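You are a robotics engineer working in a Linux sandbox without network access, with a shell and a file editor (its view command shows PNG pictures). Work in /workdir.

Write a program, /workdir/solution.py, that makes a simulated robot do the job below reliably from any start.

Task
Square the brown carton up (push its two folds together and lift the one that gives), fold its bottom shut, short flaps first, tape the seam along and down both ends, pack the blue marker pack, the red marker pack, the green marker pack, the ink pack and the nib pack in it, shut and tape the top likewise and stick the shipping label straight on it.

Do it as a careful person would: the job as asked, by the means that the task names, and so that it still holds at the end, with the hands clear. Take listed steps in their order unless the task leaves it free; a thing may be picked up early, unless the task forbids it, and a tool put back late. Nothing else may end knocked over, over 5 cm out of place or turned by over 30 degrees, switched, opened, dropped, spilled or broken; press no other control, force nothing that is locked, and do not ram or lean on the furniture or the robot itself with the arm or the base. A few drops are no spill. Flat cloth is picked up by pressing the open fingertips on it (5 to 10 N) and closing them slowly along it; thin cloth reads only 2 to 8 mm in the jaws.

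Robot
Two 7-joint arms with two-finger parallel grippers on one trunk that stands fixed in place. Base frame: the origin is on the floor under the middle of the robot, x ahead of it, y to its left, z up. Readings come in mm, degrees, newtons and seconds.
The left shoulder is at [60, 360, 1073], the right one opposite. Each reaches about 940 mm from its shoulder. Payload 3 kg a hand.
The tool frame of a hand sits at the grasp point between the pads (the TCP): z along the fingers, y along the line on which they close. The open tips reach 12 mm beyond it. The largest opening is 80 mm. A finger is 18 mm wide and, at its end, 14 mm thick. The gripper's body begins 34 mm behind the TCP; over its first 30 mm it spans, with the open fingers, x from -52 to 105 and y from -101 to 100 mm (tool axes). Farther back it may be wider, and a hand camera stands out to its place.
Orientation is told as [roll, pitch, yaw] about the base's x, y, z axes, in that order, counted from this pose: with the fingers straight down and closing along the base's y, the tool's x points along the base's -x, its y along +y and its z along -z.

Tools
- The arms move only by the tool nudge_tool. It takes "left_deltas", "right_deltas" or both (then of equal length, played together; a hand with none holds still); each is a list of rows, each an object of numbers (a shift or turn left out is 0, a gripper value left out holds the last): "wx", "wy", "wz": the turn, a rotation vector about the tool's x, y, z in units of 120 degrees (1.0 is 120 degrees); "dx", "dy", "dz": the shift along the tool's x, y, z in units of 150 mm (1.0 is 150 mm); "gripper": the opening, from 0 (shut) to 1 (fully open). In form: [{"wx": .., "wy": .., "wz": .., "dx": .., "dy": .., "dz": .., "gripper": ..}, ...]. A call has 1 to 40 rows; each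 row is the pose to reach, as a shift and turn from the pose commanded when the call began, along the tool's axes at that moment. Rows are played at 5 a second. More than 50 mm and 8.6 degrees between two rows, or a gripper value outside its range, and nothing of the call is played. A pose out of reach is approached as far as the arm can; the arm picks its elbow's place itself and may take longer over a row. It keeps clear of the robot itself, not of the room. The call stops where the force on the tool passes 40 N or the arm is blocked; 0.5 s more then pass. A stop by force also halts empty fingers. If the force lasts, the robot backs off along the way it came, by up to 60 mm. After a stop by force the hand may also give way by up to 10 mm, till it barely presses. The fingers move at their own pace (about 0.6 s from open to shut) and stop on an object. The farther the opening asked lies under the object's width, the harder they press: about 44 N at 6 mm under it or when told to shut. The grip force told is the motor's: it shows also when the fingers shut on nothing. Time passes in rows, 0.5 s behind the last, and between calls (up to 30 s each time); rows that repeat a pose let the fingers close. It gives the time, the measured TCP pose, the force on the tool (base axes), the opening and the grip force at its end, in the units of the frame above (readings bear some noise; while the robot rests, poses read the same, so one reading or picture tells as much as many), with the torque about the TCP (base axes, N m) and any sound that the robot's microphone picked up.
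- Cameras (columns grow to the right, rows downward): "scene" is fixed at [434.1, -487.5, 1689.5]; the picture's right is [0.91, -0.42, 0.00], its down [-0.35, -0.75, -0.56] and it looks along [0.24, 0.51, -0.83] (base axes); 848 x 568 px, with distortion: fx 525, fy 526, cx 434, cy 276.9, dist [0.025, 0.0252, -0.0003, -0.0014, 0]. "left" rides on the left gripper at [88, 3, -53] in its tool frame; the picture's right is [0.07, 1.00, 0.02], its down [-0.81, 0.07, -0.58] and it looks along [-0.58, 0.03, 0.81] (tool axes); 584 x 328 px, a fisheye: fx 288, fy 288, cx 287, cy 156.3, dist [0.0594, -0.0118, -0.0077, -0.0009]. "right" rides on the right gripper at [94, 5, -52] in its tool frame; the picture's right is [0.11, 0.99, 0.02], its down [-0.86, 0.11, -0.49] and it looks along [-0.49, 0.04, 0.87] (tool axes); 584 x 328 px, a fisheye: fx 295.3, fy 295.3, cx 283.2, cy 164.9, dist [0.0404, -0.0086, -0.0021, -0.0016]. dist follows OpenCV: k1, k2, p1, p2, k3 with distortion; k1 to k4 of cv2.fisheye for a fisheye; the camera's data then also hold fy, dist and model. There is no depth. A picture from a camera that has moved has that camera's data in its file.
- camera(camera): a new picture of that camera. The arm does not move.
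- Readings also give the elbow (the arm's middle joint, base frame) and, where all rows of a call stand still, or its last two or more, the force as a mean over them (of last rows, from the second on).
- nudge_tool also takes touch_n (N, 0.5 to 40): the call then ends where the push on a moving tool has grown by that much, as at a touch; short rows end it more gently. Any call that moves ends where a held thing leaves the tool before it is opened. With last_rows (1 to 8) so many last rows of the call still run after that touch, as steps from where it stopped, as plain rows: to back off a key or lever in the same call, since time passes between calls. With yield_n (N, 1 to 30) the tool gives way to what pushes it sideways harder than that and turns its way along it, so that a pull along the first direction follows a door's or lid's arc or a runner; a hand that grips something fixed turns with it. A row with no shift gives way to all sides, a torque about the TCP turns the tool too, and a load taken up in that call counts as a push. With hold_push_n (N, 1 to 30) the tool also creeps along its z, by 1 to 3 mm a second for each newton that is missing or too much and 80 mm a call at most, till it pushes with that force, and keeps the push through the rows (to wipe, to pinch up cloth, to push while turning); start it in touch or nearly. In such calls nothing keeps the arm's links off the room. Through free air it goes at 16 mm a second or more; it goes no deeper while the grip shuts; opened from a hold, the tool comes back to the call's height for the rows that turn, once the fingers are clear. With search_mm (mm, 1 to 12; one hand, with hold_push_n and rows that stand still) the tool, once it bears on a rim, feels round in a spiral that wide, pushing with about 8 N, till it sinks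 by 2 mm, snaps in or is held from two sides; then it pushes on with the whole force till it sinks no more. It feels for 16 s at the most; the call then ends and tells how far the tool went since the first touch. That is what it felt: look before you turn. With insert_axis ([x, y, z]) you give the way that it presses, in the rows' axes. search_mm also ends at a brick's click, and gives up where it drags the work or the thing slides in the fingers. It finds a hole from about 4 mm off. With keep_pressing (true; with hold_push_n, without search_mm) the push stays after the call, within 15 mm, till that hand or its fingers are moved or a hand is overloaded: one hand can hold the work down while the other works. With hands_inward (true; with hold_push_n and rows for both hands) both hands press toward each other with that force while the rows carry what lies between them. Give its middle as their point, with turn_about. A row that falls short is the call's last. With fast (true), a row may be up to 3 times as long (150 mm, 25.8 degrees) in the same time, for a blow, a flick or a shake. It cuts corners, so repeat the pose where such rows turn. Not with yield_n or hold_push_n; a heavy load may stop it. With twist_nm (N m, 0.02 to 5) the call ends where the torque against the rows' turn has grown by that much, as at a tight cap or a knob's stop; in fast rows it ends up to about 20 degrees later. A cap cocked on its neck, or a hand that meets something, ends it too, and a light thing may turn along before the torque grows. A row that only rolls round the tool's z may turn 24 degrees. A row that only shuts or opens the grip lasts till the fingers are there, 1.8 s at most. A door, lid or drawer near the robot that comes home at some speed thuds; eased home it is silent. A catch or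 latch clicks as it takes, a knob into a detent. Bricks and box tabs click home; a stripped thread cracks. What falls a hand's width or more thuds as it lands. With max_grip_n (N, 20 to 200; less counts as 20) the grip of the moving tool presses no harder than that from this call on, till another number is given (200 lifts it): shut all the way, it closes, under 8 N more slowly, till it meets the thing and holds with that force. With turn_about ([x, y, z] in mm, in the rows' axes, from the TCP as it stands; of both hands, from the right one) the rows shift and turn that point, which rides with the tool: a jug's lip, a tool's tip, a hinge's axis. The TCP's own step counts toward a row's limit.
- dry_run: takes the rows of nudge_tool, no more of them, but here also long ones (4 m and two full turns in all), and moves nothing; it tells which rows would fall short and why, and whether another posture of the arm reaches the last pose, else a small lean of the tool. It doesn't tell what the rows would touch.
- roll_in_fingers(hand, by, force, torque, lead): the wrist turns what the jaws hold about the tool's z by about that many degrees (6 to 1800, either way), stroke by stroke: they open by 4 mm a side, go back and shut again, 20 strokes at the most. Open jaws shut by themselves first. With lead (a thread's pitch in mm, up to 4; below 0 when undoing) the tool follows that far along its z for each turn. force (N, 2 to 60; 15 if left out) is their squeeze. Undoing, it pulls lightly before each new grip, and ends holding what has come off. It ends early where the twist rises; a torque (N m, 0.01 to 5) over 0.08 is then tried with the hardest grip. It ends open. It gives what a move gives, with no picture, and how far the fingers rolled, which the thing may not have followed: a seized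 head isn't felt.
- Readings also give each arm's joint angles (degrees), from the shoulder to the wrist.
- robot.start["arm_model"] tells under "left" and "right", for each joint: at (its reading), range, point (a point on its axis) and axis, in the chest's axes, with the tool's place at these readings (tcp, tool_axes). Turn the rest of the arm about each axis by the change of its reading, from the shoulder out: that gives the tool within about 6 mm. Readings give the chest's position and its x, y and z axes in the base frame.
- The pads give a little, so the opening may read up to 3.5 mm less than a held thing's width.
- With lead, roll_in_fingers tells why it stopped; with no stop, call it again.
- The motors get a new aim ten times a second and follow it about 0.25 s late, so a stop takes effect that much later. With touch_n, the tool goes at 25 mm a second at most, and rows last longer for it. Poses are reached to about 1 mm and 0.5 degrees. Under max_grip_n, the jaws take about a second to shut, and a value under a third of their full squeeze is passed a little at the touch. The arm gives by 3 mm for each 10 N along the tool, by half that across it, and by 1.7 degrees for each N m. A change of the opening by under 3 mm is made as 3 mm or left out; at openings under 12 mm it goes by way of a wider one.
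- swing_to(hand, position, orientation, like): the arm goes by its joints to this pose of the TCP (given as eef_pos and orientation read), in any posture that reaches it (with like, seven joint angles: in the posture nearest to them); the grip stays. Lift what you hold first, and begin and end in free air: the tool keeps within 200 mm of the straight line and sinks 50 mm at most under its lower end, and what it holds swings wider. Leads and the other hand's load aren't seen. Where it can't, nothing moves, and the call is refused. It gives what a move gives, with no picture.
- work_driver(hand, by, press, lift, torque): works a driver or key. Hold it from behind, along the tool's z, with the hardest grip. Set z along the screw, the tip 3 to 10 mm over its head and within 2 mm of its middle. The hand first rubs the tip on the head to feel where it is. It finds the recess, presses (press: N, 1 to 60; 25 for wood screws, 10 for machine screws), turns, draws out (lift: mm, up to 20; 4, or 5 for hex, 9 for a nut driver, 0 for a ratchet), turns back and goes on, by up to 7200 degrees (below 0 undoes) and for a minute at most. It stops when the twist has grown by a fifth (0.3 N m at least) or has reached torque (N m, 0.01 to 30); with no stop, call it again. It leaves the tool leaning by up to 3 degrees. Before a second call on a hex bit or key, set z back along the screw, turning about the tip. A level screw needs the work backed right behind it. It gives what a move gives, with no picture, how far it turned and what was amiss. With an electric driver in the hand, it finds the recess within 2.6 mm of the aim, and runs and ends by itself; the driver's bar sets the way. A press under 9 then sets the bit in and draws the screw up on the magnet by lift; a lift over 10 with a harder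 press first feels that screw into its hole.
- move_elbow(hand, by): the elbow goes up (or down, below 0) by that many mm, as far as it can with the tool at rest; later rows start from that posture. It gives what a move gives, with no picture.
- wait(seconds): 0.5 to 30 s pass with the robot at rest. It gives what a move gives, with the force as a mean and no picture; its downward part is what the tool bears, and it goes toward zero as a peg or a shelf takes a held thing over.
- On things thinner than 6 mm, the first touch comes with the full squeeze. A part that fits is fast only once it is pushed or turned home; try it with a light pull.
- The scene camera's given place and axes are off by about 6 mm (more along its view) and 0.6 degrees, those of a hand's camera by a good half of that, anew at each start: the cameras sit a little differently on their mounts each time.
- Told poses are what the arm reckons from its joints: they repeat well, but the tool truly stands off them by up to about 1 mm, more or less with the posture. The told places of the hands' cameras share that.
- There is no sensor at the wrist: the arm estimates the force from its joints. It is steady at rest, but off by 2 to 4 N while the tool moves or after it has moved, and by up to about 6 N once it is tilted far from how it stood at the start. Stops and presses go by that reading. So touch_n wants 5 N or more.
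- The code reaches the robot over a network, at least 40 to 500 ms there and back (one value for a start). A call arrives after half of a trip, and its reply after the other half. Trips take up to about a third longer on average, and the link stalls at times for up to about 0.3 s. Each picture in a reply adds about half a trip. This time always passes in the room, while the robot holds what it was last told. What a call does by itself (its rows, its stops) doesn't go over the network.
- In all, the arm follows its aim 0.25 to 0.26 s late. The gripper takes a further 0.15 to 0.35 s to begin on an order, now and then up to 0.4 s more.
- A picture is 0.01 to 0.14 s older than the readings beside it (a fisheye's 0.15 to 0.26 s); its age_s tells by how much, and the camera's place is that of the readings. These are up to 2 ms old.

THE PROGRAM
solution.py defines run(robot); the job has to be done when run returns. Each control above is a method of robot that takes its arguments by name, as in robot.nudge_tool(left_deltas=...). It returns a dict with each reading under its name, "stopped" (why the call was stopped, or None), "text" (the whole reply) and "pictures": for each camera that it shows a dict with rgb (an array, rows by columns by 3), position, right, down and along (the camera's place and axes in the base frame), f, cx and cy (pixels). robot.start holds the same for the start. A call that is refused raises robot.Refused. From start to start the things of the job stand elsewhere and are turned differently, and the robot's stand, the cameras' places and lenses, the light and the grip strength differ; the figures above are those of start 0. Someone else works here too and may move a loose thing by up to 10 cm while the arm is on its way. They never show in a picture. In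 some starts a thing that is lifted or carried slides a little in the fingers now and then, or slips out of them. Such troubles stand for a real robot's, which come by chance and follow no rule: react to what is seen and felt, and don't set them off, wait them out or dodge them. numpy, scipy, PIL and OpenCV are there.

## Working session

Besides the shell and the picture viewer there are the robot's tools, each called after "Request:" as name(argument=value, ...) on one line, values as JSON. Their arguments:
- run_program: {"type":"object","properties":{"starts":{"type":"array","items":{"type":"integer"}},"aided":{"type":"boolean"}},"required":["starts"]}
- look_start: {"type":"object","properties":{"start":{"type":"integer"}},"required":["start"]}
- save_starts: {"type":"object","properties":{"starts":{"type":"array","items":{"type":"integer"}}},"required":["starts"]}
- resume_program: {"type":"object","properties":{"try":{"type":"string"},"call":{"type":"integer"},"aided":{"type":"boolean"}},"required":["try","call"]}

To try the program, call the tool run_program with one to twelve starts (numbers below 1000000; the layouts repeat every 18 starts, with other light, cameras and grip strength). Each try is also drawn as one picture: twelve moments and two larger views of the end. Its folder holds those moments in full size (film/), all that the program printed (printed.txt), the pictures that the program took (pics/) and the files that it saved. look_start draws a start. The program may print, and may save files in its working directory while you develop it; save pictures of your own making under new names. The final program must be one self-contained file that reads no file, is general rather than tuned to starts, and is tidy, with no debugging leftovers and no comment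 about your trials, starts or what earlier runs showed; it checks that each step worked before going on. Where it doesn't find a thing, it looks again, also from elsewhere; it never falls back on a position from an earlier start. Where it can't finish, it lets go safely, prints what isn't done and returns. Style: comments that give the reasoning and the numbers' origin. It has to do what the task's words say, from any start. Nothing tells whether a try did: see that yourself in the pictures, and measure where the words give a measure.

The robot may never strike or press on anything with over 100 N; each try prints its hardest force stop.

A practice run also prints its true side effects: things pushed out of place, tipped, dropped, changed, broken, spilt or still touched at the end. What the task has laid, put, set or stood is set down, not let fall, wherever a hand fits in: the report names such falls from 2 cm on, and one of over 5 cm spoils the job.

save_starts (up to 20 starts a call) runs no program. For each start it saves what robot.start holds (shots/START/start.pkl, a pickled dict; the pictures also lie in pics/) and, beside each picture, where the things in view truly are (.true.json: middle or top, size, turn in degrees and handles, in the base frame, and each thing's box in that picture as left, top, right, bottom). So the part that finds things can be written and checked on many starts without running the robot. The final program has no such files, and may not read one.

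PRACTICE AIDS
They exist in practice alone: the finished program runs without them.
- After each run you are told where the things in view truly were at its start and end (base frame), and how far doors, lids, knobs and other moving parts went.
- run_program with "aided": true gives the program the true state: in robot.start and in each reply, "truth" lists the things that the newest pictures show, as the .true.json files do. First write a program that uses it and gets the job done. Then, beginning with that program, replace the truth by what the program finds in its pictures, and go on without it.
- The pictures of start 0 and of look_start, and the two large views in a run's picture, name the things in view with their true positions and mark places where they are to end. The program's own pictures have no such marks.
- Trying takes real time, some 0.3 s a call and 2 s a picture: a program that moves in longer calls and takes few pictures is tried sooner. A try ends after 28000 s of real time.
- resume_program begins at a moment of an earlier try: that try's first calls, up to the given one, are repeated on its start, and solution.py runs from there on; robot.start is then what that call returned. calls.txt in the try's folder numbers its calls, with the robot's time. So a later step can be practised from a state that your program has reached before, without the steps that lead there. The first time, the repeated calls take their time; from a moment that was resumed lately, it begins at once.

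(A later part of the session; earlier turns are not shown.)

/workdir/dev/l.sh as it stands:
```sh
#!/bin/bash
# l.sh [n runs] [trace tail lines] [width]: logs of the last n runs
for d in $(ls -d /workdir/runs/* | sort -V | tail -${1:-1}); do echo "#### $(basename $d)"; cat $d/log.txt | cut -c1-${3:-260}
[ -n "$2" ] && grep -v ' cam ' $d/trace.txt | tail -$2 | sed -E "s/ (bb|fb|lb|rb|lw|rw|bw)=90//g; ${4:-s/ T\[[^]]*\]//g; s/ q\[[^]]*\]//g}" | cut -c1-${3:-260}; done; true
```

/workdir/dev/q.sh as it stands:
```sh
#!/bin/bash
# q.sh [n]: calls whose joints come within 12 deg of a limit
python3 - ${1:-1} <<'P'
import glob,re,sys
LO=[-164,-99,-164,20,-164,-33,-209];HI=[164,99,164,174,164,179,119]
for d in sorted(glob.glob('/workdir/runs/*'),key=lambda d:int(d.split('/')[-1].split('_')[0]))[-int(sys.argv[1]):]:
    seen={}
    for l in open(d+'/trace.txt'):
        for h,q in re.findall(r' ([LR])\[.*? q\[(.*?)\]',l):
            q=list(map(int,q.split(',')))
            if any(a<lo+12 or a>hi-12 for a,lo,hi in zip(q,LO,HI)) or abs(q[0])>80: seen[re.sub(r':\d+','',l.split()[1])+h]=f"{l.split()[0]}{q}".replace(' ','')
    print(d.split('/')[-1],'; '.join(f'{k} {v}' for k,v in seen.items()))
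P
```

```bash
cd /workdir/dev && ./l.sh 1 34 190 's/ [qT]\[[^]]*\]//g; s/:[0-9]+//g'; ./q.sh
```

```text
#### 057_start42
== 9 checking the tape call=134 t=347 real=0 c=[651,-119,870],-16,90 fb=90 lb=90 lw=90 rb=90 rw=90
  box: [671,-46,-16] moved [2,0,0] [88,93] err [-0.1,-1.2,-0.4,0.4] bb fb lb lw rb
bare 0
== 10 tipping the carton call=140 t=356 real=7 c=[651,-119,870],-16,90 bb=90 fb=90 lb=90 lw=90 rb=90 rw=90
== 11 standing the carton on its bottom call=145 t=377 real=27 c=[667,-123,857],90,90 bb=90 fb=90 lb=90 lw=90 rb=90
FAILED 146 Setback('the arm stopped (out of reach)') 
135 travel<look L[516,179,457] e[-0.3,-0.1,0.1] F[0,-1,0] g79.5 R[511,-261,468] e[-0.6,0.2,0.9] F[0,0,1] g80.1 c=[651,-119,870],-16,
138 travel<check_tape L[510,9,284] e[-0.3,0.2,-0.6] F[-1,1,2] g79.5 R[841,-202,329] e[-0.3,0.1,1.0] F[-1,1,2] g80.1 c=[651,-119,870],-16,
141 travel<tumble L[640,83,150] e[-0.2,0.5,-0.5] F[-2,1,2] g36.6 R[578,-140,150] e[-0.5,0.3,0.9] F[-2,1,-2] g35.7 c=[651,-119,870],-16,90
142 tumble L[632,53,150] e[3.0,6.7,0.1] F[1,11,3] g36.6 R[586,-110,150] e[0.3,-4.7,0.9] F[-7,-10,-1] g35.7 c=[653,-119,870],-15,90
143 tumble L[691,39,210] e[1.0,6.3,-0.8] F[-2,11,0] g36.6 R[691,-131,210] e[2.1,-5.6,-0.2] F[0,-9,-4] g36.0 c=[667,-122,889],172,90
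144 tumble L[691,39,179] e[0.6,5.5,-0.7] F[-1,10,3] g36.6 R[691,-131,179] e[1.5,-5.9,0.2] F[-1,-8,-4] g36.0 c=[667,-123,858],-179,90
145 tumble L[691,70,179] e[-0.1,-0.2,0.1] F[-2,0,1] g36.6 R[691,-162,179] e[-0.1,0.4,0.9] F[-1,1,-3] g35.7 c=[667,-123,857],90,90
146 travel<look L[585,147,531] e[82.0,-58.8,-131.0] F[-2,0,0] g80.1 R[580,-229,541] e[90.0,53.5,-144.1] F[-2,2,-2] g80.1 c=[667,-123,857],90,90 !!  right hand out of reach, approached as far
057_start42 travel<lookL 146[-141,-48,125,76,106,131,76]; travel<lookR 146[-65,19,74,120,89,53,119]; travel<check_tapeL 138[-100,-2,139,127,-5,41,27]; travel<tumbleL 141[-140,-60,136,95,112,121,-6]; travel<tumbleR 141[-72,93,74,136,32,12,-1]; tumbleL 145[-137,-55,136,99,123,108,90]; tumbleR 142[-65,89,76,132,47,13,-12]
```

```bash
cd /workdir && wc -l dev/src/*.py dev/*.py
```

```text
    98 dev/src/10_geometry.py
    52 dev/src/15_models.py
   111 dev/src/20_arms.py
   220 dev/src/30_vision.py
    96 dev/src/40_poses.py
   412 dev/src/50_job.py
    17 dev/build.py
   115 dev/debug.py
    24 dev/exp1.py
    16 dev/exp2.py
    15 dev/exp3.py
    11 dev/exp4.py
    17 dev/exp5.py
    49 dev/kin.py
    26 dev/lay.py
   211 dev/lib.py
    19 dev/mont.py
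    31 dev/off.py
     9 dev/pics.py
   989 dev/sol.py
     4 dev/t1.py
    18 dev/t2.py
    13 dev/t3.py
    28 dev/tools.py
     7 dev/x.py
  2608 total
```

```bash
cd /workdir && cat dev/src/40_poses.py
```

```text
# ------------------------------------------------------------- hand poses, in each thing's frame

def squaring_poses(angle, squeeze, sink=0.0):
    """Both hands at the flat carton's folds, the right fold lifted till the walls stand at angle.

    Only the pads have friction, so the right hand is open and lifts with the pad of its outer
    finger. The left one is shut and leans out of the rising wall's way; the carton is walked to
    the right meanwhile, which keeps that hand's camera over the ground that the flat carton had.
    """
    walk = np.interp(angle, (20, 50, 85), (0, 45, 125))
    lean = np.interp(angle, (35, 85), (7, 33))
    left = at(0, FOLD - squeeze / 2 - walk, 1.3 + 18 * sin(lean)) @ rx(-lean) @ rz(-90) @ DOWN @ at(9, 0, -12)
    fold = (150 - FOLD - 150 * cos(angle) - CARD * sin(angle) + squeeze / 2 - walk, 2.3 + 150 * sin(angle) - sink)
    return {'left': left, 'right': at(0, *fold) @ rx(5) @ DOWN @ at(0, 40, -12)}


def lying_pinch(angle):
    """Level fingers 26 mm over the lying carton's upper bottom flap."""
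    return at(26 - TUBE / 2, -2 * HALF_W * cos(angle), 2 * HALF_W * sin(angle) + CARD / 2) @ ry(-90) @ rz(90) @ DOWN


def top_pinch(hinge, angle):
    """The same hold on the back flap of the standing carton."""
    return at(0, HALF_W, hinge) @ rx(angle) @ at(z=FLAP - 26) @ rz(180) @ DOWN


END_PINCH = at(HALF_L, 0, HINGE_TOP - CARD + FLAP - 26) @ rz(90) @ DOWN  # likewise on a short top flap


def clasp(side, gap):
    """Level fingertips on a long wall, this far off it; they stand 36 mm apart to pass on a turn."""
    return at(-65, side * (HALF_W + CARD / 2 + 12 + gap), 150) @ ry(-45) @ rx(-90 * side) @ rz(90 * side) @ DOWN


def fold_out_stroke(side, angle):
    """Shut fingers inside a long top flap that is bent this far out. The far hand ends leaning
    toward the robot, for reach."""
    lean = np.interp(angle, (0, 125), (8, -10) if side == 1 else (25, 10))
    tip = apply(at(0, side * HALF_W, HINGE_TOP - 2) @ rx(-side * angle), (0, -10 * side, 55))
    return at(*tip) @ rx(-side * lean) @ rz(-90 * side) @ DOWN @ at(z=-9)


def side_pinch(hinge, side, angle, back=0.0):
    """Fingers along the hinge, on the near end of a long flap. Rolling the hand folds the flap
    without a sideways push, which would slide the light carton away."""
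    return at(-100 - back, side * HALF_W, hinge) @ rx(side * angle) @ at(z=62) @ ry(-78) @ rz(180) @ DOWN


def short_flap_stroke(hinge, end):
    """Shut fingers come from outside and carry a short flap to about 115 degrees; it springs back
    to half of that. Each stage: tip inward and up from the hinge, and the outward lean that keeps
    the two palms apart. 30 mm off the seam, a long flap passes between palm and camera."""
    stages = [(-40, 110, 5), (-36, 56, 5), (-14, 54, 12), (12, 47, 28), (32, 34, 40), (42, 18, 44), (42, 6, 44), (40, -3, 44)]
    return [at(end * (HALF_L - inward), -30, hinge - CARD + up) @ ry(end * lean) @ rz(90) @ DOWN @ at(z=-12)
            for inward, up, lean in stages]


def hold_shorts(hinge, tilt=0.0, out=54.0, up=1.0):
    """The open hand on both short flaps. Tilted, its far finger is down and the near one still up."""
    return at(out, -40, hinge - CARD + up) @ ry(tilt) @ rz(90) @ DOWN @ at(0, 54, -12)


# The flaps' tips are farther apart than the fingers open, so the far finger takes its flap down first.
HOLD_SHORTS = [(25, 68, 50), (25, 56, 30), (25, 46, 8), (18, 46, 6), (10, 50, 4), (0, 54, 1)]


def straddle(hinge, up):
    """A finger on each long flap at the near end, leaning out of the tape gun's way."""
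    return at(-80, 0, hinge + up) @ ry(-25) @ DOWN


def hold_top(hinge):
    """Shut fingers on the back long flap, leaning out of the tape gun's way."""
    return at(20, 48, hinge + 14) @ rx(-20) @ DOWN


# The gun is taken at the front of its handle, near its weight; farther back it swivels in the fingers.
GUN_GRIP = at(-43, -17, 31) @ ry(-8) @ DOWN

# It is then stood up on its nose, which the table bears, so that it hangs straight when it is lifted.
GUN_RISE = [at(145 - back, -50, up) @ ry(tilt) @ at(-145, 50) @ GUN_GRIP
            for tilt, back, up in [(tilt, 2.5 * tilt, tilt / 15) for tilt in range(0, 46, 5)] + [(55, 160, 100)]]


def roller(along, height, lean):
    """The hand that holds the gun nose down with the middle of its roller at this point of the seam."""
    return at(along, 0, height) @ ry(lean + 90) @ rx(90) @ at(-141.5, 50.5, -29) @ GUN_GRIP


# The left camera sees the top and the near end, the right one the top and the far end.
TAPE_VIEWS = {'left': at(-170, 10, 105) @ ry(-12) @ DOWN, 'right': at(205, -105, 150) @ rz(105) @ rx(-15) @ ry(-12) @ DOWN}

# High on its own side, the last joint in the middle of its range.
REST = {hand: at(450, 400 * side, 1080) @ rz(-45 * side) @ DOWN for hand, side in SIDE.items()}
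```

```bash
cd /workdir && cat dev/src/10_geometry.py dev/src/20_arms.py
```

```text
"""Squares a flat carton up, shuts and tapes its bottom, packs it, shuts, tapes and labels its top.

Lengths are in mm, angles in degrees, forces in N. A pose is a 4 x 4 matrix, so that
`box @ at(0, 0, 50) @ DOWN` reads: 50 mm over the box's foot, fingers straight down.
"""
import itertools

import cv2
import numpy as np
from scipy.optimize import least_squares, minimize
from scipy.spatial.transform import Rotation


# ------------------------------------------------------------------------------------ geometry

def at(x=0.0, y=0.0, z=0.0):
    pose = np.eye(4)
    pose[:3, 3] = x, y, z
    return pose


def turned(vector):
    pose = np.eye(4)
    pose[:3, :3] = cv2.Rodrigues(np.radians(np.array(vector, float)))[0]
    return pose


def rx(angle):
    return turned((angle, 0, 0))


def ry(angle):
    return turned((0, angle, 0))


def rz(angle):
    return turned((0, 0, angle))


def sin(angle):
    return np.sin(np.radians(angle))


def cos(angle):
    return np.cos(np.radians(angle))


def wrap(angle, period=360):
    return (angle + period / 2) % period - period / 2


def bearing(vector):
    return np.degrees(np.arctan2(vector[1], vector[0]))


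def place(pose):
    return pose[:3, 3]


def yaw(pose):
    return bearing(pose[:, 0])


def turn_of(pose):
    return Rotation.from_matrix(pose[:3, :3]).as_rotvec(degrees=True)


def apply(pose, points):
    return np.asarray(points, float) @ pose[:3, :3].T + pose[:3, 3]


def placed(pose, parts):
    return [apply(pose, part) for part in parts]


def slid(pose, x, y, heading):
    """The pose shifted over the table and turned on the spot."""
    return at(x, y) @ at(*place(pose)) @ rz(heading) @ at(*-place(pose)) @ pose


def blend(a, b, share):
    """The pose that lies this share of the straight way, and of the shortest turn, from a to b."""
    return at(*(place(b) - place(a)) * share) @ a @ turned(turn_of(inv(a) @ b) * share)


def block(xs, ys, zs):
    """All combinations of the given coordinates: with two of each, the corners of a block."""
    return np.array(list(itertools.product(xs, ys, zs)), float)


inv, norm = np.linalg.inv, np.linalg.norm
DOWN = ry(180)  # fingers down, closing along y, the hand's camera toward -x
DOWNWARD = np.array([0.0, 0.0, -1.0])
SIDE = {'left': 1, 'right': -1}


class Setback(Exception):
    """A step did not go as planned."""


# ---------------------------------------------------------------------------------------- arms

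class Arms:
    """Turns poses in the base frame into the rows of nudge_tool, and keeps the latest readings."""

    def __init__(self, robot):
        self.robot = robot
        self.reply = robot.start
        self.aim = {hand: self.pose(hand) for hand in SIDE}
        self.heard = ''

    def pose(self, hand):
        roll, pitch, heading = self.reply[hand + '_orientation']
        return at(*self.reply[hand + '_eef_pos']) @ rz(heading) @ ry(pitch) @ rx(roll) @ DOWN

    def gap(self, hand):
        return self.reply[hand + '_finger_gap']

    def force(self, hand):
        return np.array(self.reply[hand + '_wrist_force'], float)

    def lag(self, hand):
        """How far the hand is held off its aim. The arm is a spring, so this tells of contact
        without the drift of the force reading."""
        return place(self.pose(hand)) - place(self.aim[hand])

    def move(self, ways, step=40, turn=8, settle=0, **options):
        """ways: for each hand a stop or a list of stops; a stop is a pose, or (pose, opening).
        Both hands pass their n-th stops together. step and turn are the most a row may take."""
        ways = {hand: way if isinstance(way, list) else [way] for hand, way in ways.items()}
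        rows, last = [], {hand: self.aim[hand] for hand in ways}
        for n in range(max(map(len, ways.values()))):
            stops = {hand: way[min(n, len(way) - 1)] for hand, way in ways.items()}
            stops = {hand: s if isinstance(s, tuple) else (s, None) for hand, s in stops.items()}
            legs = [inv(last[hand]) @ pose for hand, (pose, _) in stops.items()]
            count = 1 + int(max(max(norm(place(leg)) / step, norm(turn_of(leg)) / turn) for leg in legs))
            rows += [{hand: (blend(last[hand], pose, (k + 1) / count), gap) for hand, (pose, gap) in stops.items()}
                     for k in range(count)]
            last = {hand: pose for hand, (pose, _) in stops.items()}
        rows += rows[-1:] * settle
        for first in range(0, len(rows), 40):
            self._play(rows[first:first + 40], options)

    def _play(self, rows, options):
        deltas = {hand + '_deltas': [self._delta(hand, *row[hand]) for row in rows] for hand in rows[0]}
        self.reply = self.robot.nudge_tool(**deltas, **options)
        text = self.reply['text']
        self.heard += ' '.join(line for line in text.splitlines() if line.startswith('heard'))
        why = self.reply['stopped'] or ('out of reach' if 'out of reach' in text else None)
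        for hand, (pose, _) in rows[-1].items():
            self.aim[hand] = self.pose(hand) if why else pose
        if why:
            raise Setback(f'the arm stopped ({why})')

    def _delta(self, hand, pose, gap):
        leg = inv(self.aim[hand]) @ pose
        delta = dict(zip(('dx', 'dy', 'dz', 'wx', 'wy', 'wz'), np.r_[place(leg) / 150, turn_of(leg) / 120].tolist()))
        if gap is not None:
            delta['gripper'] = float(np.clip(gap / 80, 0, 1))
        return delta

    def grip(self, hand, gap, **options):
        self.move({hand: (self.aim[hand], gap)}, settle=3, **options)
        return self.gap(hand)

    def held_off(self, hand, direction):
        return -self.lag(hand) @ direction

    def press(self, hand, direction, depth, most):
        """Goes on until something holds the hand this far off its aim (about 2 N for each mm)."""
        gone = 0
        while (missing := depth - self.held_off(hand, direction)) > 0.7:
            if gone > most:
                raise Setback('found nothing to press on')
            self.move({hand: at(*direction * missing) @ self.aim[hand]}, step=4, settle=2)
            gone += missing


def spare_reach(hand, pose):
    """How much farther the arm could stretch. By the arm model the wrist lies 207 mm behind the
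    TCP and 88 mm to one side, and gets no farther than 719 mm from the shoulder."""
    x, y, z = apply(inv(pose), (60, 360 * SIDE[hand], 1073))
    return 719 - np.hypot(np.hypot(x, y) - 88, z + 207)


def hand_points(pose, gap):
    """Points on the fingers, the palm, the box beside it, the camera and the flange."""
    fingers = [block((-9, 0, 9), (s * gap / 2, s * (gap / 2 + thick)), (z,))
               for s in (1, -1) for z, thick in ((12, 14), (-7, 17), (-22, 26))]
    return apply(pose, np.vstack(fingers + [
        block((-20, 20), range(-100, 101, 20), (-34, -95)), block((-52,), (-16, 16), (-44,)),
        block((75, 110), (-12, 12), (-48, -82)), block((-45, 0, 45), (-45, 0, 45), (-110, -160))]))


def clearance(points, obstacles):
    """The least distance of the points from the obstacles (pose, corners of a block); below 0 inside."""
    least = np.inf
    for pose, corners in obstacles:
        local = apply(inv(pose), points)
        out = np.maximum(corners.min(0) - local, local - corners.max(0))
        least = min(least, (norm(np.maximum(out, 0), axis=1) + np.minimum(out.max(1), 0)).min())
    return least


def surface(corners):
    """Points at most 20 mm apart on the edges of a block."""
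    low, high = corners.min(0), corners.max(0)
    points = block(*(np.linspace(a, b, 2 + int((b - a) / 20)) for a, b in zip(low, high)))
    return points[((points == low) | (points == high)).sum(1) > 1]
```

```bash
cd /workdir && cat dev/src/50_job.py
```

```text
# ------------------------------------------------------------------------------------- the job

# The seam's headings. Across the table, each hand has one end of the carton to itself. For taping
# it points at the robot, as the right wrist can hold the gun upright only from the side.
ACROSS, ALONG = -90, -15


class Job:
    def __init__(self, robot):
        self.arms = Arms(robot)
        self.eyes = Eyes(robot, self.arms)
        self.table = 740.0  # a usual table, good enough to aim the first pictures; then seen and felt
        self.edge = None
        self.scale = 1.0    # of the packs
        self.where = {}     # poses of the loose things on the table
        self.box = None     # the carton's pose
        self.hinge = None   # the height of its upper long flaps' hinges, once it stands
        self.tallest = 80   # the height of the tallest thing on the table

    def steps(self):
        return [('looking the table over', self.survey),
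                ('squaring the carton up', self.square_up),
                ('standing the carton up', self.stand_up),
                ('folding the short bottom flaps', self.fold_shorts),
                ('folding the long bottom flaps', self.fold_longs),
                ('turning the bottom seam to the robot', self.turn_box),
                ('taking the tape gun', self.take_gun),
                ('taping the bottom', self.tape),
                ('putting the tape gun back', self.put_gun),
                ('checking the tape', self.check_tape),
                ('tipping the carton', self.tumble),
                ('standing the carton on its bottom', self.stand_upright),
                ('folding the long top flaps out', self.fold_out)]

    # -- moving

    def travel(self, goals, **options):
        """Takes hands to their goals (pose, opening): up, across over everything, and down. The turn
        goes by way of the hand's rest attitude, as the shortest one may run a joint into its stop."""
        def raised(pose):
            return at(z=max(0, self.table + self.tallest + 25 - hand_points(pose, 80)[:, 2].min())) @ pose

        ways = {}
        for hand, (goal, gap) in goals.items():
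            a, b = raised(self.arms.aim[hand]), raised(goal)
            half_turn = REST[hand] @ turned((turn_of(inv(REST[hand]) @ a) + turn_of(inv(REST[hand]) @ b)) / 2)
            between = raised(at(*(place(a) + place(b)) / 2 - place(half_turn)) @ half_turn)
            ways[hand] = [a, (between, gap), b, goal]
        self.arms.move(ways, **options)

    def rest(self, *hands):
        self.travel({hand: (REST[hand], 80) for hand in hands})

    def pinch(self, hand, pose):
        self.arms.move({hand: pose}, step=10, settle=1)
        if not 0.8 < self.arms.grip(hand, 0) < 2 * CARD:
            self.let_go(hand)
            raise Setback('the fingers missed the flap')

    def let_go(self, hand, back=50):
        self.arms.grip(hand, 30)
        self.arms.move({hand: self.arms.aim[hand] @ at(z=-back)}, step=15)

    # -- looking

    def look(self, aims):
        """aims: for each hand its attitude, the point that its camera is to look at, and from how far."""
        self.travel({hand: (self.eyes.viewpoint(hand, *aim), 80) for hand, aim in aims.items()}, settle=3)
        return [self.eyes.shoot(hand, self.table) for hand in aims]

    def watch(self, height, hands=SIDE):
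        """Looks at the carton from high on the hand's own side. The hand's heading there is the middle
        of its last joint's range, so every work pose is reached from it by the shortest turn."""
        target = place(self.box) + (0, 0, height)
        return self.look({hand: (rz(-60 * SIDE[hand]) @ ry(-height / 10) @ DOWN, target, 480) for hand in hands})

    def locate(self, views, name, around=None):
        """Finds a thing that lies on the table: anywhere on its side, or within 150 mm of a pose."""
        colour, parts, floor, ys, yaws = self.looks(name)
        xs = (430, 1080)
        if around is not None:
            xs, ys = ((c - 270, c + 270) for c in place(around)[:2])
        guess = search(views, colour, parts, floor, xs, ys, yaws)
        (x, y, heading), match = fit(views, colour, lambda x, y, heading: placed(at(x, y, floor) @ rz(heading), parts),
                                     np.array(guess, float), np.array([5, 5, 3]))
        if match < 0.35:
            raise Setback(f'the {name} is not to be seen')
        return at(x, y, floor) @ rz(heading)

    def looks(self, name):
        if name == 'flat carton':
            return 'brown', FLAT, self.table, (-450, 500), range(-45, 46, 5)
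        if name == 'tape gun':
            return 'red', [HUB, HANDLE], self.table, (-650, 50), range(-70, 71, 5)
        if name == 'label':
            return 'white', [LABEL], self.table + 75, (-680, -150), range(-60, 61, 6)
        colour, size = PACKS[name]
        corners = brick(*size) * self.scale
        # The white pack's sides, in shade, are as grey as the table: only its top counts.
        return colour, [corners[1::2] if colour == 'white' else corners], self.table, (0, 680), range(0, 180, 10)

    def obstacles(self, but=None):
        shapes = {'tape gun': GUN, 'label': [FEEDER, LABEL], **{name: [brick(*size) * self.scale] for name, (_, size) in PACKS.items()}}
        return [(pose, part) for name, pose in self.where.items() if name != but for part in shapes[name]]

    def on_table(self, points):
        return apply(inv(self.edge), points)[:, 0].min()

    def survey(self):
        """Five pictures by each hand, turned well apart. They overlap on the printed packs, which
        serve to check both cameras. Each aim: heading, pitch, roll, y looked at, distance."""
        rounds = [((0, 0, 0, 300, 430), (0, 0, 0, -300, 430)),
                  ((45, 0, 0, 300, 450), (-45, 0, 0, -380, 450)),
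                  ((-90, 0, 0, 180, 450), (90, 30, 0, -350, 380)),
                  ((-90, 35, 0, 380, 350), (90, 0, 0, -50, 430)),
                  ((-20, 0, -25, 280, 420), (50, -10, 0, 200, 450))]
        views = []
        for aims in rounds:
            views += self.look({hand: (rz(heading) @ ry(pitch) @ rx(roll) @ DOWN, (750, y, self.table), distance)
                                for hand, (heading, pitch, roll, y, distance) in zip(SIDE, aims)})
        errors = mount_errors(views, self.table + 20)
        self.eyes.error = {hand: self.eyes.error[hand] @ errors[hand] for hand in SIDE}
        for view in views:
            view.pose = view.pose @ errors[view.hand]
        flat = self.locate(views, 'flat carton')
        (x, y, self.table, heading), _ = fit(views, 'brown', lambda x, y, z, heading: placed(at(x, y, z) @ rz(heading), FLAT),
                                             np.r_[place(flat), yaw(flat)], np.array([4, 4, 6, 1]))
        self.box = at(x, y, self.table) @ rz(heading)
        self.edge = near_edge(views, self.table)
        self.where = {name: self.locate(views, name) for name in (*PACKS, 'tape gun', 'label')}
        scales = [fit(views, colour, lambda x, y, k: [apply(self.where[name] @ at(x, y), brick(*size) * k)],
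                      np.array([0, 0, 1.0]), np.array([2, 2, 0.04]))[0][2] for name, (colour, size) in PACKS.items()]
        self.scale = np.median(scales)

    # -- squaring up

    def room_at_folds(self, flat):
        first, last = squaring_poses(2, -16), squaring_poses(133, 0)
        hands = np.vstack([hand_points(flat @ first['left'], 0), hand_points(flat @ first['right'], 80)])
        reach = min(spare_reach(hand, flat @ poses[hand]) for poses in (first, last) for hand in SIDE)
        return min(clearance(hands, self.obstacles()), reach, self.on_table(apply(flat, brick(110, 2 * FOLD, 0))))

    def make_room(self):
        """Slides the flat carton under the fingertips to where both hands fit beside its folds."""
        start, rim, obstacles = self.box, surface(np.vstack(FLAT)), self.obstacles()
        tight = min(clearance(apply(start, rim), obstacles), 5)

        def merit(goal):
            way = min(clearance(apply(blend(start, goal, share), rim), obstacles) for share in (0.15, 0.4, 0.7, 1))
            return (min(self.room_at_folds(goal), 16) + 2 * min(way - tight, 0)
                    - 0.02 * norm(place(goal) - place(start)) - 0.03 * abs(yaw(goal) - yaw(start)))

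        goal = max((at(x, y) @ start @ rz(turn) for x in range(-120, 41, 20) for y in range(-60, 61, 10) for turn in (-14, -7, 0, 7, 14)), key=merit)
        tips = at(-30, 0, 12) @ DOWN
        hand = max(SIDE, key=lambda hand: spare_reach(hand, start @ tips))
        self.arms.move({hand: [(at(z=150) @ start @ tips, 80), at(z=40) @ start @ tips]})
        self.arms.move({hand: at(z=10) @ start @ tips}, step=8, settle=2)
        self.arms.press(hand, DOWNWARD, 4, 20)
        self.arms.move({hand: goal @ inv(start) @ self.arms.aim[hand]}, step=8, turn=2, settle=2)
        self.arms.move({hand: at(z=150) @ goal @ tips})
        self.box = goal

    def square_up(self):
        for attempt in range(4):
            self.box = self.locate(self.watch(0), 'flat carton')
            if attempt == 3 or self.room_at_folds(self.box) > 10 - 3 * attempt:
                break
            self.make_room()
        arms = self.arms
        beside = {hand: self.box @ pose for hand, pose in squaring_poses(2, -16).items()}
        arms.move({hand: [(at(z=150) @ beside[hand], 80 * (hand == 'right')), at(z=30) @ beside[hand]] for hand in SIDE})
        arms.move(beside, step=8, settle=2)
        # The folds are only 7 mm thick, so each hand feels for the table by itself.
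        felt = {}
        for hand in SIDE:
            arms.press(hand, DOWNWARD, 3, 20)
            felt[hand] = hand_points(arms.pose(hand), arms.gap(hand))[:, 2].min()
            arms.move({hand: at(z=felt[hand] - self.table) @ beside[hand]})
        flat = {hand: at(z=felt[hand] - self.table) @ self.box for hand in SIDE}
        self.table = np.mean(list(felt.values()))

        def lift(stages, hands=SIDE):
            arms.move({hand: [flat[hand] @ squaring_poses(*stage)[hand] for stage in stages] for hand in hands}, step=5, turn=3, settle=2)

        # 26 mm of overlap make about 23 N. The right fold then gives, and needs less the higher it gets.
        lift([(2, 26)])
        lift([(4, 26, 1), (8, 23, 2), (14, 15, 3.5), (22, 10, 5), (32, 8, 5)])
        lift([(angle, 7, 5) for angle in range(40, 81, 10)] + [(88, 4, 11)])
        # The walls spring back by 56 degrees, so the right hand bends them on to just short of their stop.
        arms.move({'left': self.box @ at(0, 130, 170) @ inv(self.box) @ arms.aim['left']})
        lift([(angle, 0, np.interp(angle, (100, 120), (11, 7))) for angle in range(93, 134, 8)], ['right'])
        lift([(angle, -4, -6) for angle in range(125, 60, -10)], ['right'])
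        arms.move({'right': at(0, -10, 120) @ arms.aim['right']})
        self.box = self.box @ at(0, -50, self.table - place(self.box)[2])
        self.tallest = 2 * HALF_W + CARD

    # -- standing up

    def station(self, heading, needs, keep_free=()):
        """The carton's best place: on the table, clear of the things, and with each needed
        (hand, pose on the carton) within reach. The tightest of these margins counts the most."""
        rim, obstacles = surface(brick(2 * HALF_L, 2 * HALF_W, 20)), self.obstacles()
        hands = np.vstack([hand_points(pose, 30) for _, pose in needs])

        def merit(box):
            margins = [clearance(apply(box, rim), obstacles + list(keep_free)) - 10, self.on_table(apply(box, rim)) + 5,
                       clearance(apply(box, hands), obstacles)] + [spare_reach(hand, box @ pose) / 2 for hand, pose in needs]
            return -sum(np.exp(-margin / 12) for margin in margins)

        return max((at(x, y, self.table) @ rz(heading) for x in range(590, 701, 10) for y in range(-140, 161, 10)), key=merit)

    def folding_station(self):
        needs = [(hand, short_flap_stroke(self.hinge, -side)[-1]) for hand, side in SIDE.items()]
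        return self.station(ACROSS, needs + [('right', top_pinch(self.hinge, 0)), ('left', side_pinch(self.hinge, 1, 70, 50))])

    def stand_up(self):
        """The right hand takes the upper bottom flap and stands the carton on its open top."""
        shape = lambda x, y, heading, angle: [apply(at(x, y) @ self.box @ rz(heading), lying_tube(angle))]
        (x, y, heading, angle), match = fit(self.watch(70), 'brown', shape, np.array([0, 0, 0, 75.0]), np.array([15, 15, 5, 10]))
        self.box = at(x, y) @ self.box @ rz(heading)
        print('tube', place(self.box), yaw(self.box), angle, match)
        self.hinge = HINGE_BOTTOM
        self.stand(self.box @ lying_pinch(angle), top_pinch(self.hinge, 0))
        self.box = self.box @ at(-HALF_W * cos(angle))

    def stand(self, flap, hold):
        """Takes the lying carton by the flap on top, lets it swing down and stands it across the table."""
        self.travel({'left': (REST['left'], 80), 'right': (flap @ at(z=-70), 50)})
        self.pinch('right', flap)
        self.box = self.folding_station()
        print('station', place(self.box))
        # The hand rises as it turns down, so that the carton's lowest edge stays off the table.
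        self.arms.move({'right': [at(z=rise) @ flap @ rx(-turn) for turn, rise in ((0, 15), (30, 120), (60, 170), (90, 170))]
                        + [at(z=85) @ self.box @ hold]}, step=20, turn=6, settle=2)
        self.arms.move({'right': self.box @ hold}, step=10, settle=2)
        self.let_go('right')
        self.tallest, self.longs, self.shorts = self.hinge + FLAP, (0, 0), (0, 0)

    # -- flaps

    def find_box(self):
        """Measures where the carton is, and how its long flaps stand."""
        shape = lambda x, y, heading, *longs: placed(slid(self.box, x, y, heading), standing_box(self.hinge, longs, self.shorts))
        views = self.watch(self.hinge)
        (x, y, heading, *self.longs), match = fit(views, 'brown', shape, np.array([0.0, 0, 0, *self.longs]), np.array([8, 8, 4, 8, 8]))
        self.box = slid(self.box, x, y, heading)
        return views

    def fold_shorts(self):
        """Both short flaps at once: the two pushes cancel, where one alone would slide or shear the
        carton. Going in between the long flaps, the short ones draw it fully square."""
        strokes = {hand: [self.box @ pose for pose in short_flap_stroke(self.hinge, -side)] for hand, side in SIDE.items()}
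        self.travel({hand: (stroke[0], 0) for hand, stroke in strokes.items()})
        self.arms.move({hand: stroke[1] for hand, stroke in strokes.items()}, step=20)
        self.arms.move({hand: stroke[2:] for hand, stroke in strokes.items()}, step=7, turn=4, settle=2)
        short = max(norm(self.arms.lag(hand)) for hand in strokes)
        self.arms.move({hand: at(z=110) @ stroke[-1] for hand, stroke in strokes.items()}, step=20)
        if short > 7:
            raise Setback('a short flap jammed')
        self.shorts = (55, 55)

    def fold_longs(self):
        """The short flaps have sprung half open and would block the long ones, so the open right
        hand holds both down until the first long flap covers them."""
        self.find_box()
        arms, box, hinge, (front, back) = self.arms, self.box, self.hinge, self.longs

        def roll(side, start, end):
            arms.move({'left': [box @ side_pinch(hinge, side, angle) for angle in np.linspace(start, end, 2 + int(abs(end - start) / 5))]}, settle=1)

        self.travel({'left': (box @ side_pinch(hinge, 1, back, 50), 36), 'right': (box @ hold_shorts(hinge, 25, 72, 120), 80)})
        self.pinch('left', box @ side_pinch(hinge, 1, back))
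        arms.move({'right': [box @ hold_shorts(hinge, *stage) for stage in HOLD_SHORTS]}, step=7, settle=2)
        roll(1, back, 70)
        arms.move({'right': box @ hold_shorts(hinge, up=120)}, step=20)
        self.rest('right')
        roll(1, 70, 40)
        self.let_go('left')
        arms.move({'left': (box @ side_pinch(hinge, -1, front, 50), 36)})
        self.pinch('left', box @ side_pinch(hinge, -1, front))
        roll(-1, front, 70)
        roll(-1, 70, 40)
        self.let_go('left')
        self.longs, self.shorts = (33, 33), (85, 85)

    def turn_box(self):
        """The right hand takes the back flap and slides the carton round for taping."""
        self.find_box()
        hold = top_pinch(self.hinge, self.longs[1])
        needs = [('right', roller(HALF_L + 40, self.hinge - 55, 10)), ('left', hold_top(self.hinge))]
        goal = self.station(ALONG, needs, [(self.where['tape gun'], GUN_ROOM)])
        print('station', place(goal))
        self.travel({'left': (REST['left'], 80), 'right': (self.box @ hold @ at(z=-55), 36)})
        self.pinch('right', self.box @ hold)
        self.arms.move({'right': [at(z=2) @ blend(self.box, goal, share) @ hold for share in np.linspace(0, 1, 16)] + [goal @ hold]}, step=10, settle=1)
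        self.let_go('right')
        self.box = goal

    # -- taping

    def take_gun(self):
        self.find_box()
        gun = self.where['tape gun']
        self.travel({'left': (REST['left'], 80), 'right': (gun @ at(-40, 0, 150) @ GUN_GRIP, 80)}, settle=3)
        gun = self.where['tape gun'] = self.locate([self.eyes.shoot('right', self.table)], 'tape gun', gun)
        self.arms.move({'right': (gun @ at(z=50) @ GUN_GRIP, 56)})
        self.arms.move({'right': gun @ GUN_GRIP}, step=10, settle=1)
        if not 18 < self.arms.grip('right', 0) < 27:
            raise Setback('the fingers missed the tape gun')
        self.arms.move({'right': [gun @ pose for pose in GUN_RISE]}, step=30, settle=1)

    def tape(self):
        arms, box, hinge = self.arms, self.box, self.hinge
        beside = box @ at(0, -230) @ roller(0, 150, 0)
        arms.move({'right': [beside, box @ at(0, -170) @ roller(HALF_L + 40, 130, 10), box @ roller(HALF_L + 40, 130, 10)]}, step=30, turn=7)
        self.travel({'left': (box @ straddle(hinge, 95), 80)})
        arms.move({'left': box @ straddle(hinge, 62)}, step=12)
        arms.move({'left': [(box @ straddle(hinge, up), gap) for up, gap in ((58, 50), (43, 34), (28, 30), (12, 30))]}, step=5, settle=2)
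        wall, top = HALF_L + CARD / 2 + 12, hinge + CARD / 2 + 12

        def roll(stops, **options):
            arms.move({'right': [box @ roller(*stop) for stop in stops]}, **{'step': 4, 'turn': 4, 'settle': 1, **options})

        arms.heard = ''
        roll([(wall + 8, hinge - 56, 5)], step=15)
        roll([(wall - 11, hinge - 56, 5)])
        roll([(wall - 11, hinge - 8, 5)])
        roll([(wall, hinge - 4, 5), (wall, top, 5), (wall - 10, top + 8, 3), (100, top + 8, 0)])
        arms.press('right', DOWNWARD, 3.7, 20)
        low = place(arms.aim['right'] - box @ roller(100, top - 5, 0))[2]
        print('low', low)
        box = at(z=low) @ box
        roll([(20, top - 5, -5)])
        arms.move({'left': [(self.box @ straddle(hinge, 80), 80), (self.box @ at(-60, 140) @ straddle(hinge, 100), 0)]}, step=20)
        roll([(-102, top - 5, -15)])
        roll([(-106, top + 4, -15), (-wall, top + 4, -40), (-wall - 4, top - 4, -60), (-wall - 4, hinge - 7, -60)], step=12)
        arms.move({'left': [self.box @ at(0, 100, 80) @ hold_top(hinge), self.box @ at(0, 0, 5) @ hold_top(hinge)]})
        arms.press('left', DOWNWARD, 8, 25)
        roll([(7 - wall, hinge - 7, -60)])
        roll([(7 - wall, hinge - 59, -60)])
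        for lean in (-48, -44, -41, -38, -35):
            roll([(7 - wall, hinge - 59, lean)], turn=3, settle=2)
            if arms.heard.endswith('snap'):
                break
        roll([(-40 - wall, hinge - 55, lean)], step=8)
        box = self.box
        print(arms.heard)
        self.rest('left')
        arms.move({'right': [box @ at(0, -200) @ roller(-20 - wall, 150, -30), beside]}, step=30, turn=7)

    def put_gun(self):
        gun = self.where['tape gun']
        self.arms.move({'right': gun @ GUN_RISE[-1]}, step=30, turn=7)
        self.arms.move({'right': [gun @ pose for pose in GUN_RISE[::-1]]}, step=15, settle=2)
        self.arms.grip('right', 56)
        self.arms.move({'right': gun @ at(z=100) @ GUN_GRIP})

    def check_tape(self):
        self.longs, self.shorts = (90, 90), (90, 90)
        self.find_box()
        lid = self.box @ at(z=self.hinge + CARD / 2)
        self.travel({hand: (lid @ pose, 80) for hand, pose in TAPE_VIEWS.items()}, settle=3)
        print('bare', bare_places([self.eyes.shoot(hand, self.table) for hand in SIDE], lid))

    # -- turning over

    def tumble(self):
        """Both hands clasp the carton and lay it on its far end, its open top toward the robot."""
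        def both(box, gap):
            return {hand: box @ clasp(side, gap) for hand, side in SIDE.items()}

        def turning(tilt, height):
            middle = blend(self.box @ at(-65), at(*place(self.box)) @ at(20), tilt / 90)
            return middle @ at(z=height) @ ry(tilt) @ at(65, 0, -150)

        self.travel({hand: (pose, 36) for hand, pose in both(self.box, 25).items()})
        self.arms.move(both(self.box, -6), step=5, settle=2)  # 6 mm of overlap make about 12 N
        ways = [both(turning(tilt, height), -6) for tilt, height in [(0, 230)] + [(t, 250) for t in range(15, 76, 15)] + [(90, 210)]]
        self.arms.move({hand: [way[hand] for way in ways] for hand in SIDE}, step=15, turn=6)
        lying = turning(90, HALF_L + CARD / 2 + 65)
        self.arms.move(both(lying, -6), step=5, settle=2)
        self.arms.move(both(lying, 25), step=6)
        self.box, self.hinge, self.longs, self.shorts = lying @ at(z=HINGE_BOTTOM + CARD / 2) @ ry(180), HINGE_TOP, (0, 0), (0, 0)

    def stand_upright(self):
        self.find_box()
        self.stand(self.box @ END_PINCH, END_PINCH)

    # -- packing

    def fold_out(self):
        """The palm is wider than the carton. With the long flaps bent out, it gets 74 mm deeper."""
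        self.find_box()
        far = max(SIDE, key=lambda hand: spare_reach(hand, self.box @ fold_out_stroke(1, 60)))
        sides = {hand: 1 if hand == far else -1 for hand in SIDE}

        def strokes(angles):
            return {hand: [self.box @ fold_out_stroke(side, angle) for angle in angles] for hand, side in sides.items()}

        self.travel({hand: (at(z=45) @ way[0], 0) for hand, way in strokes([-6]).items()})
        self.arms.move(strokes([-6, *range(5, 126, 20)]), step=7, settle=2)
        self.arms.move(strokes([100, 70, 50]), step=10)
        self.longs = (-62, -62)
        self.find_box()


def run(robot):
    job = Job(robot)
    for name, step in job.steps():
        step()
```

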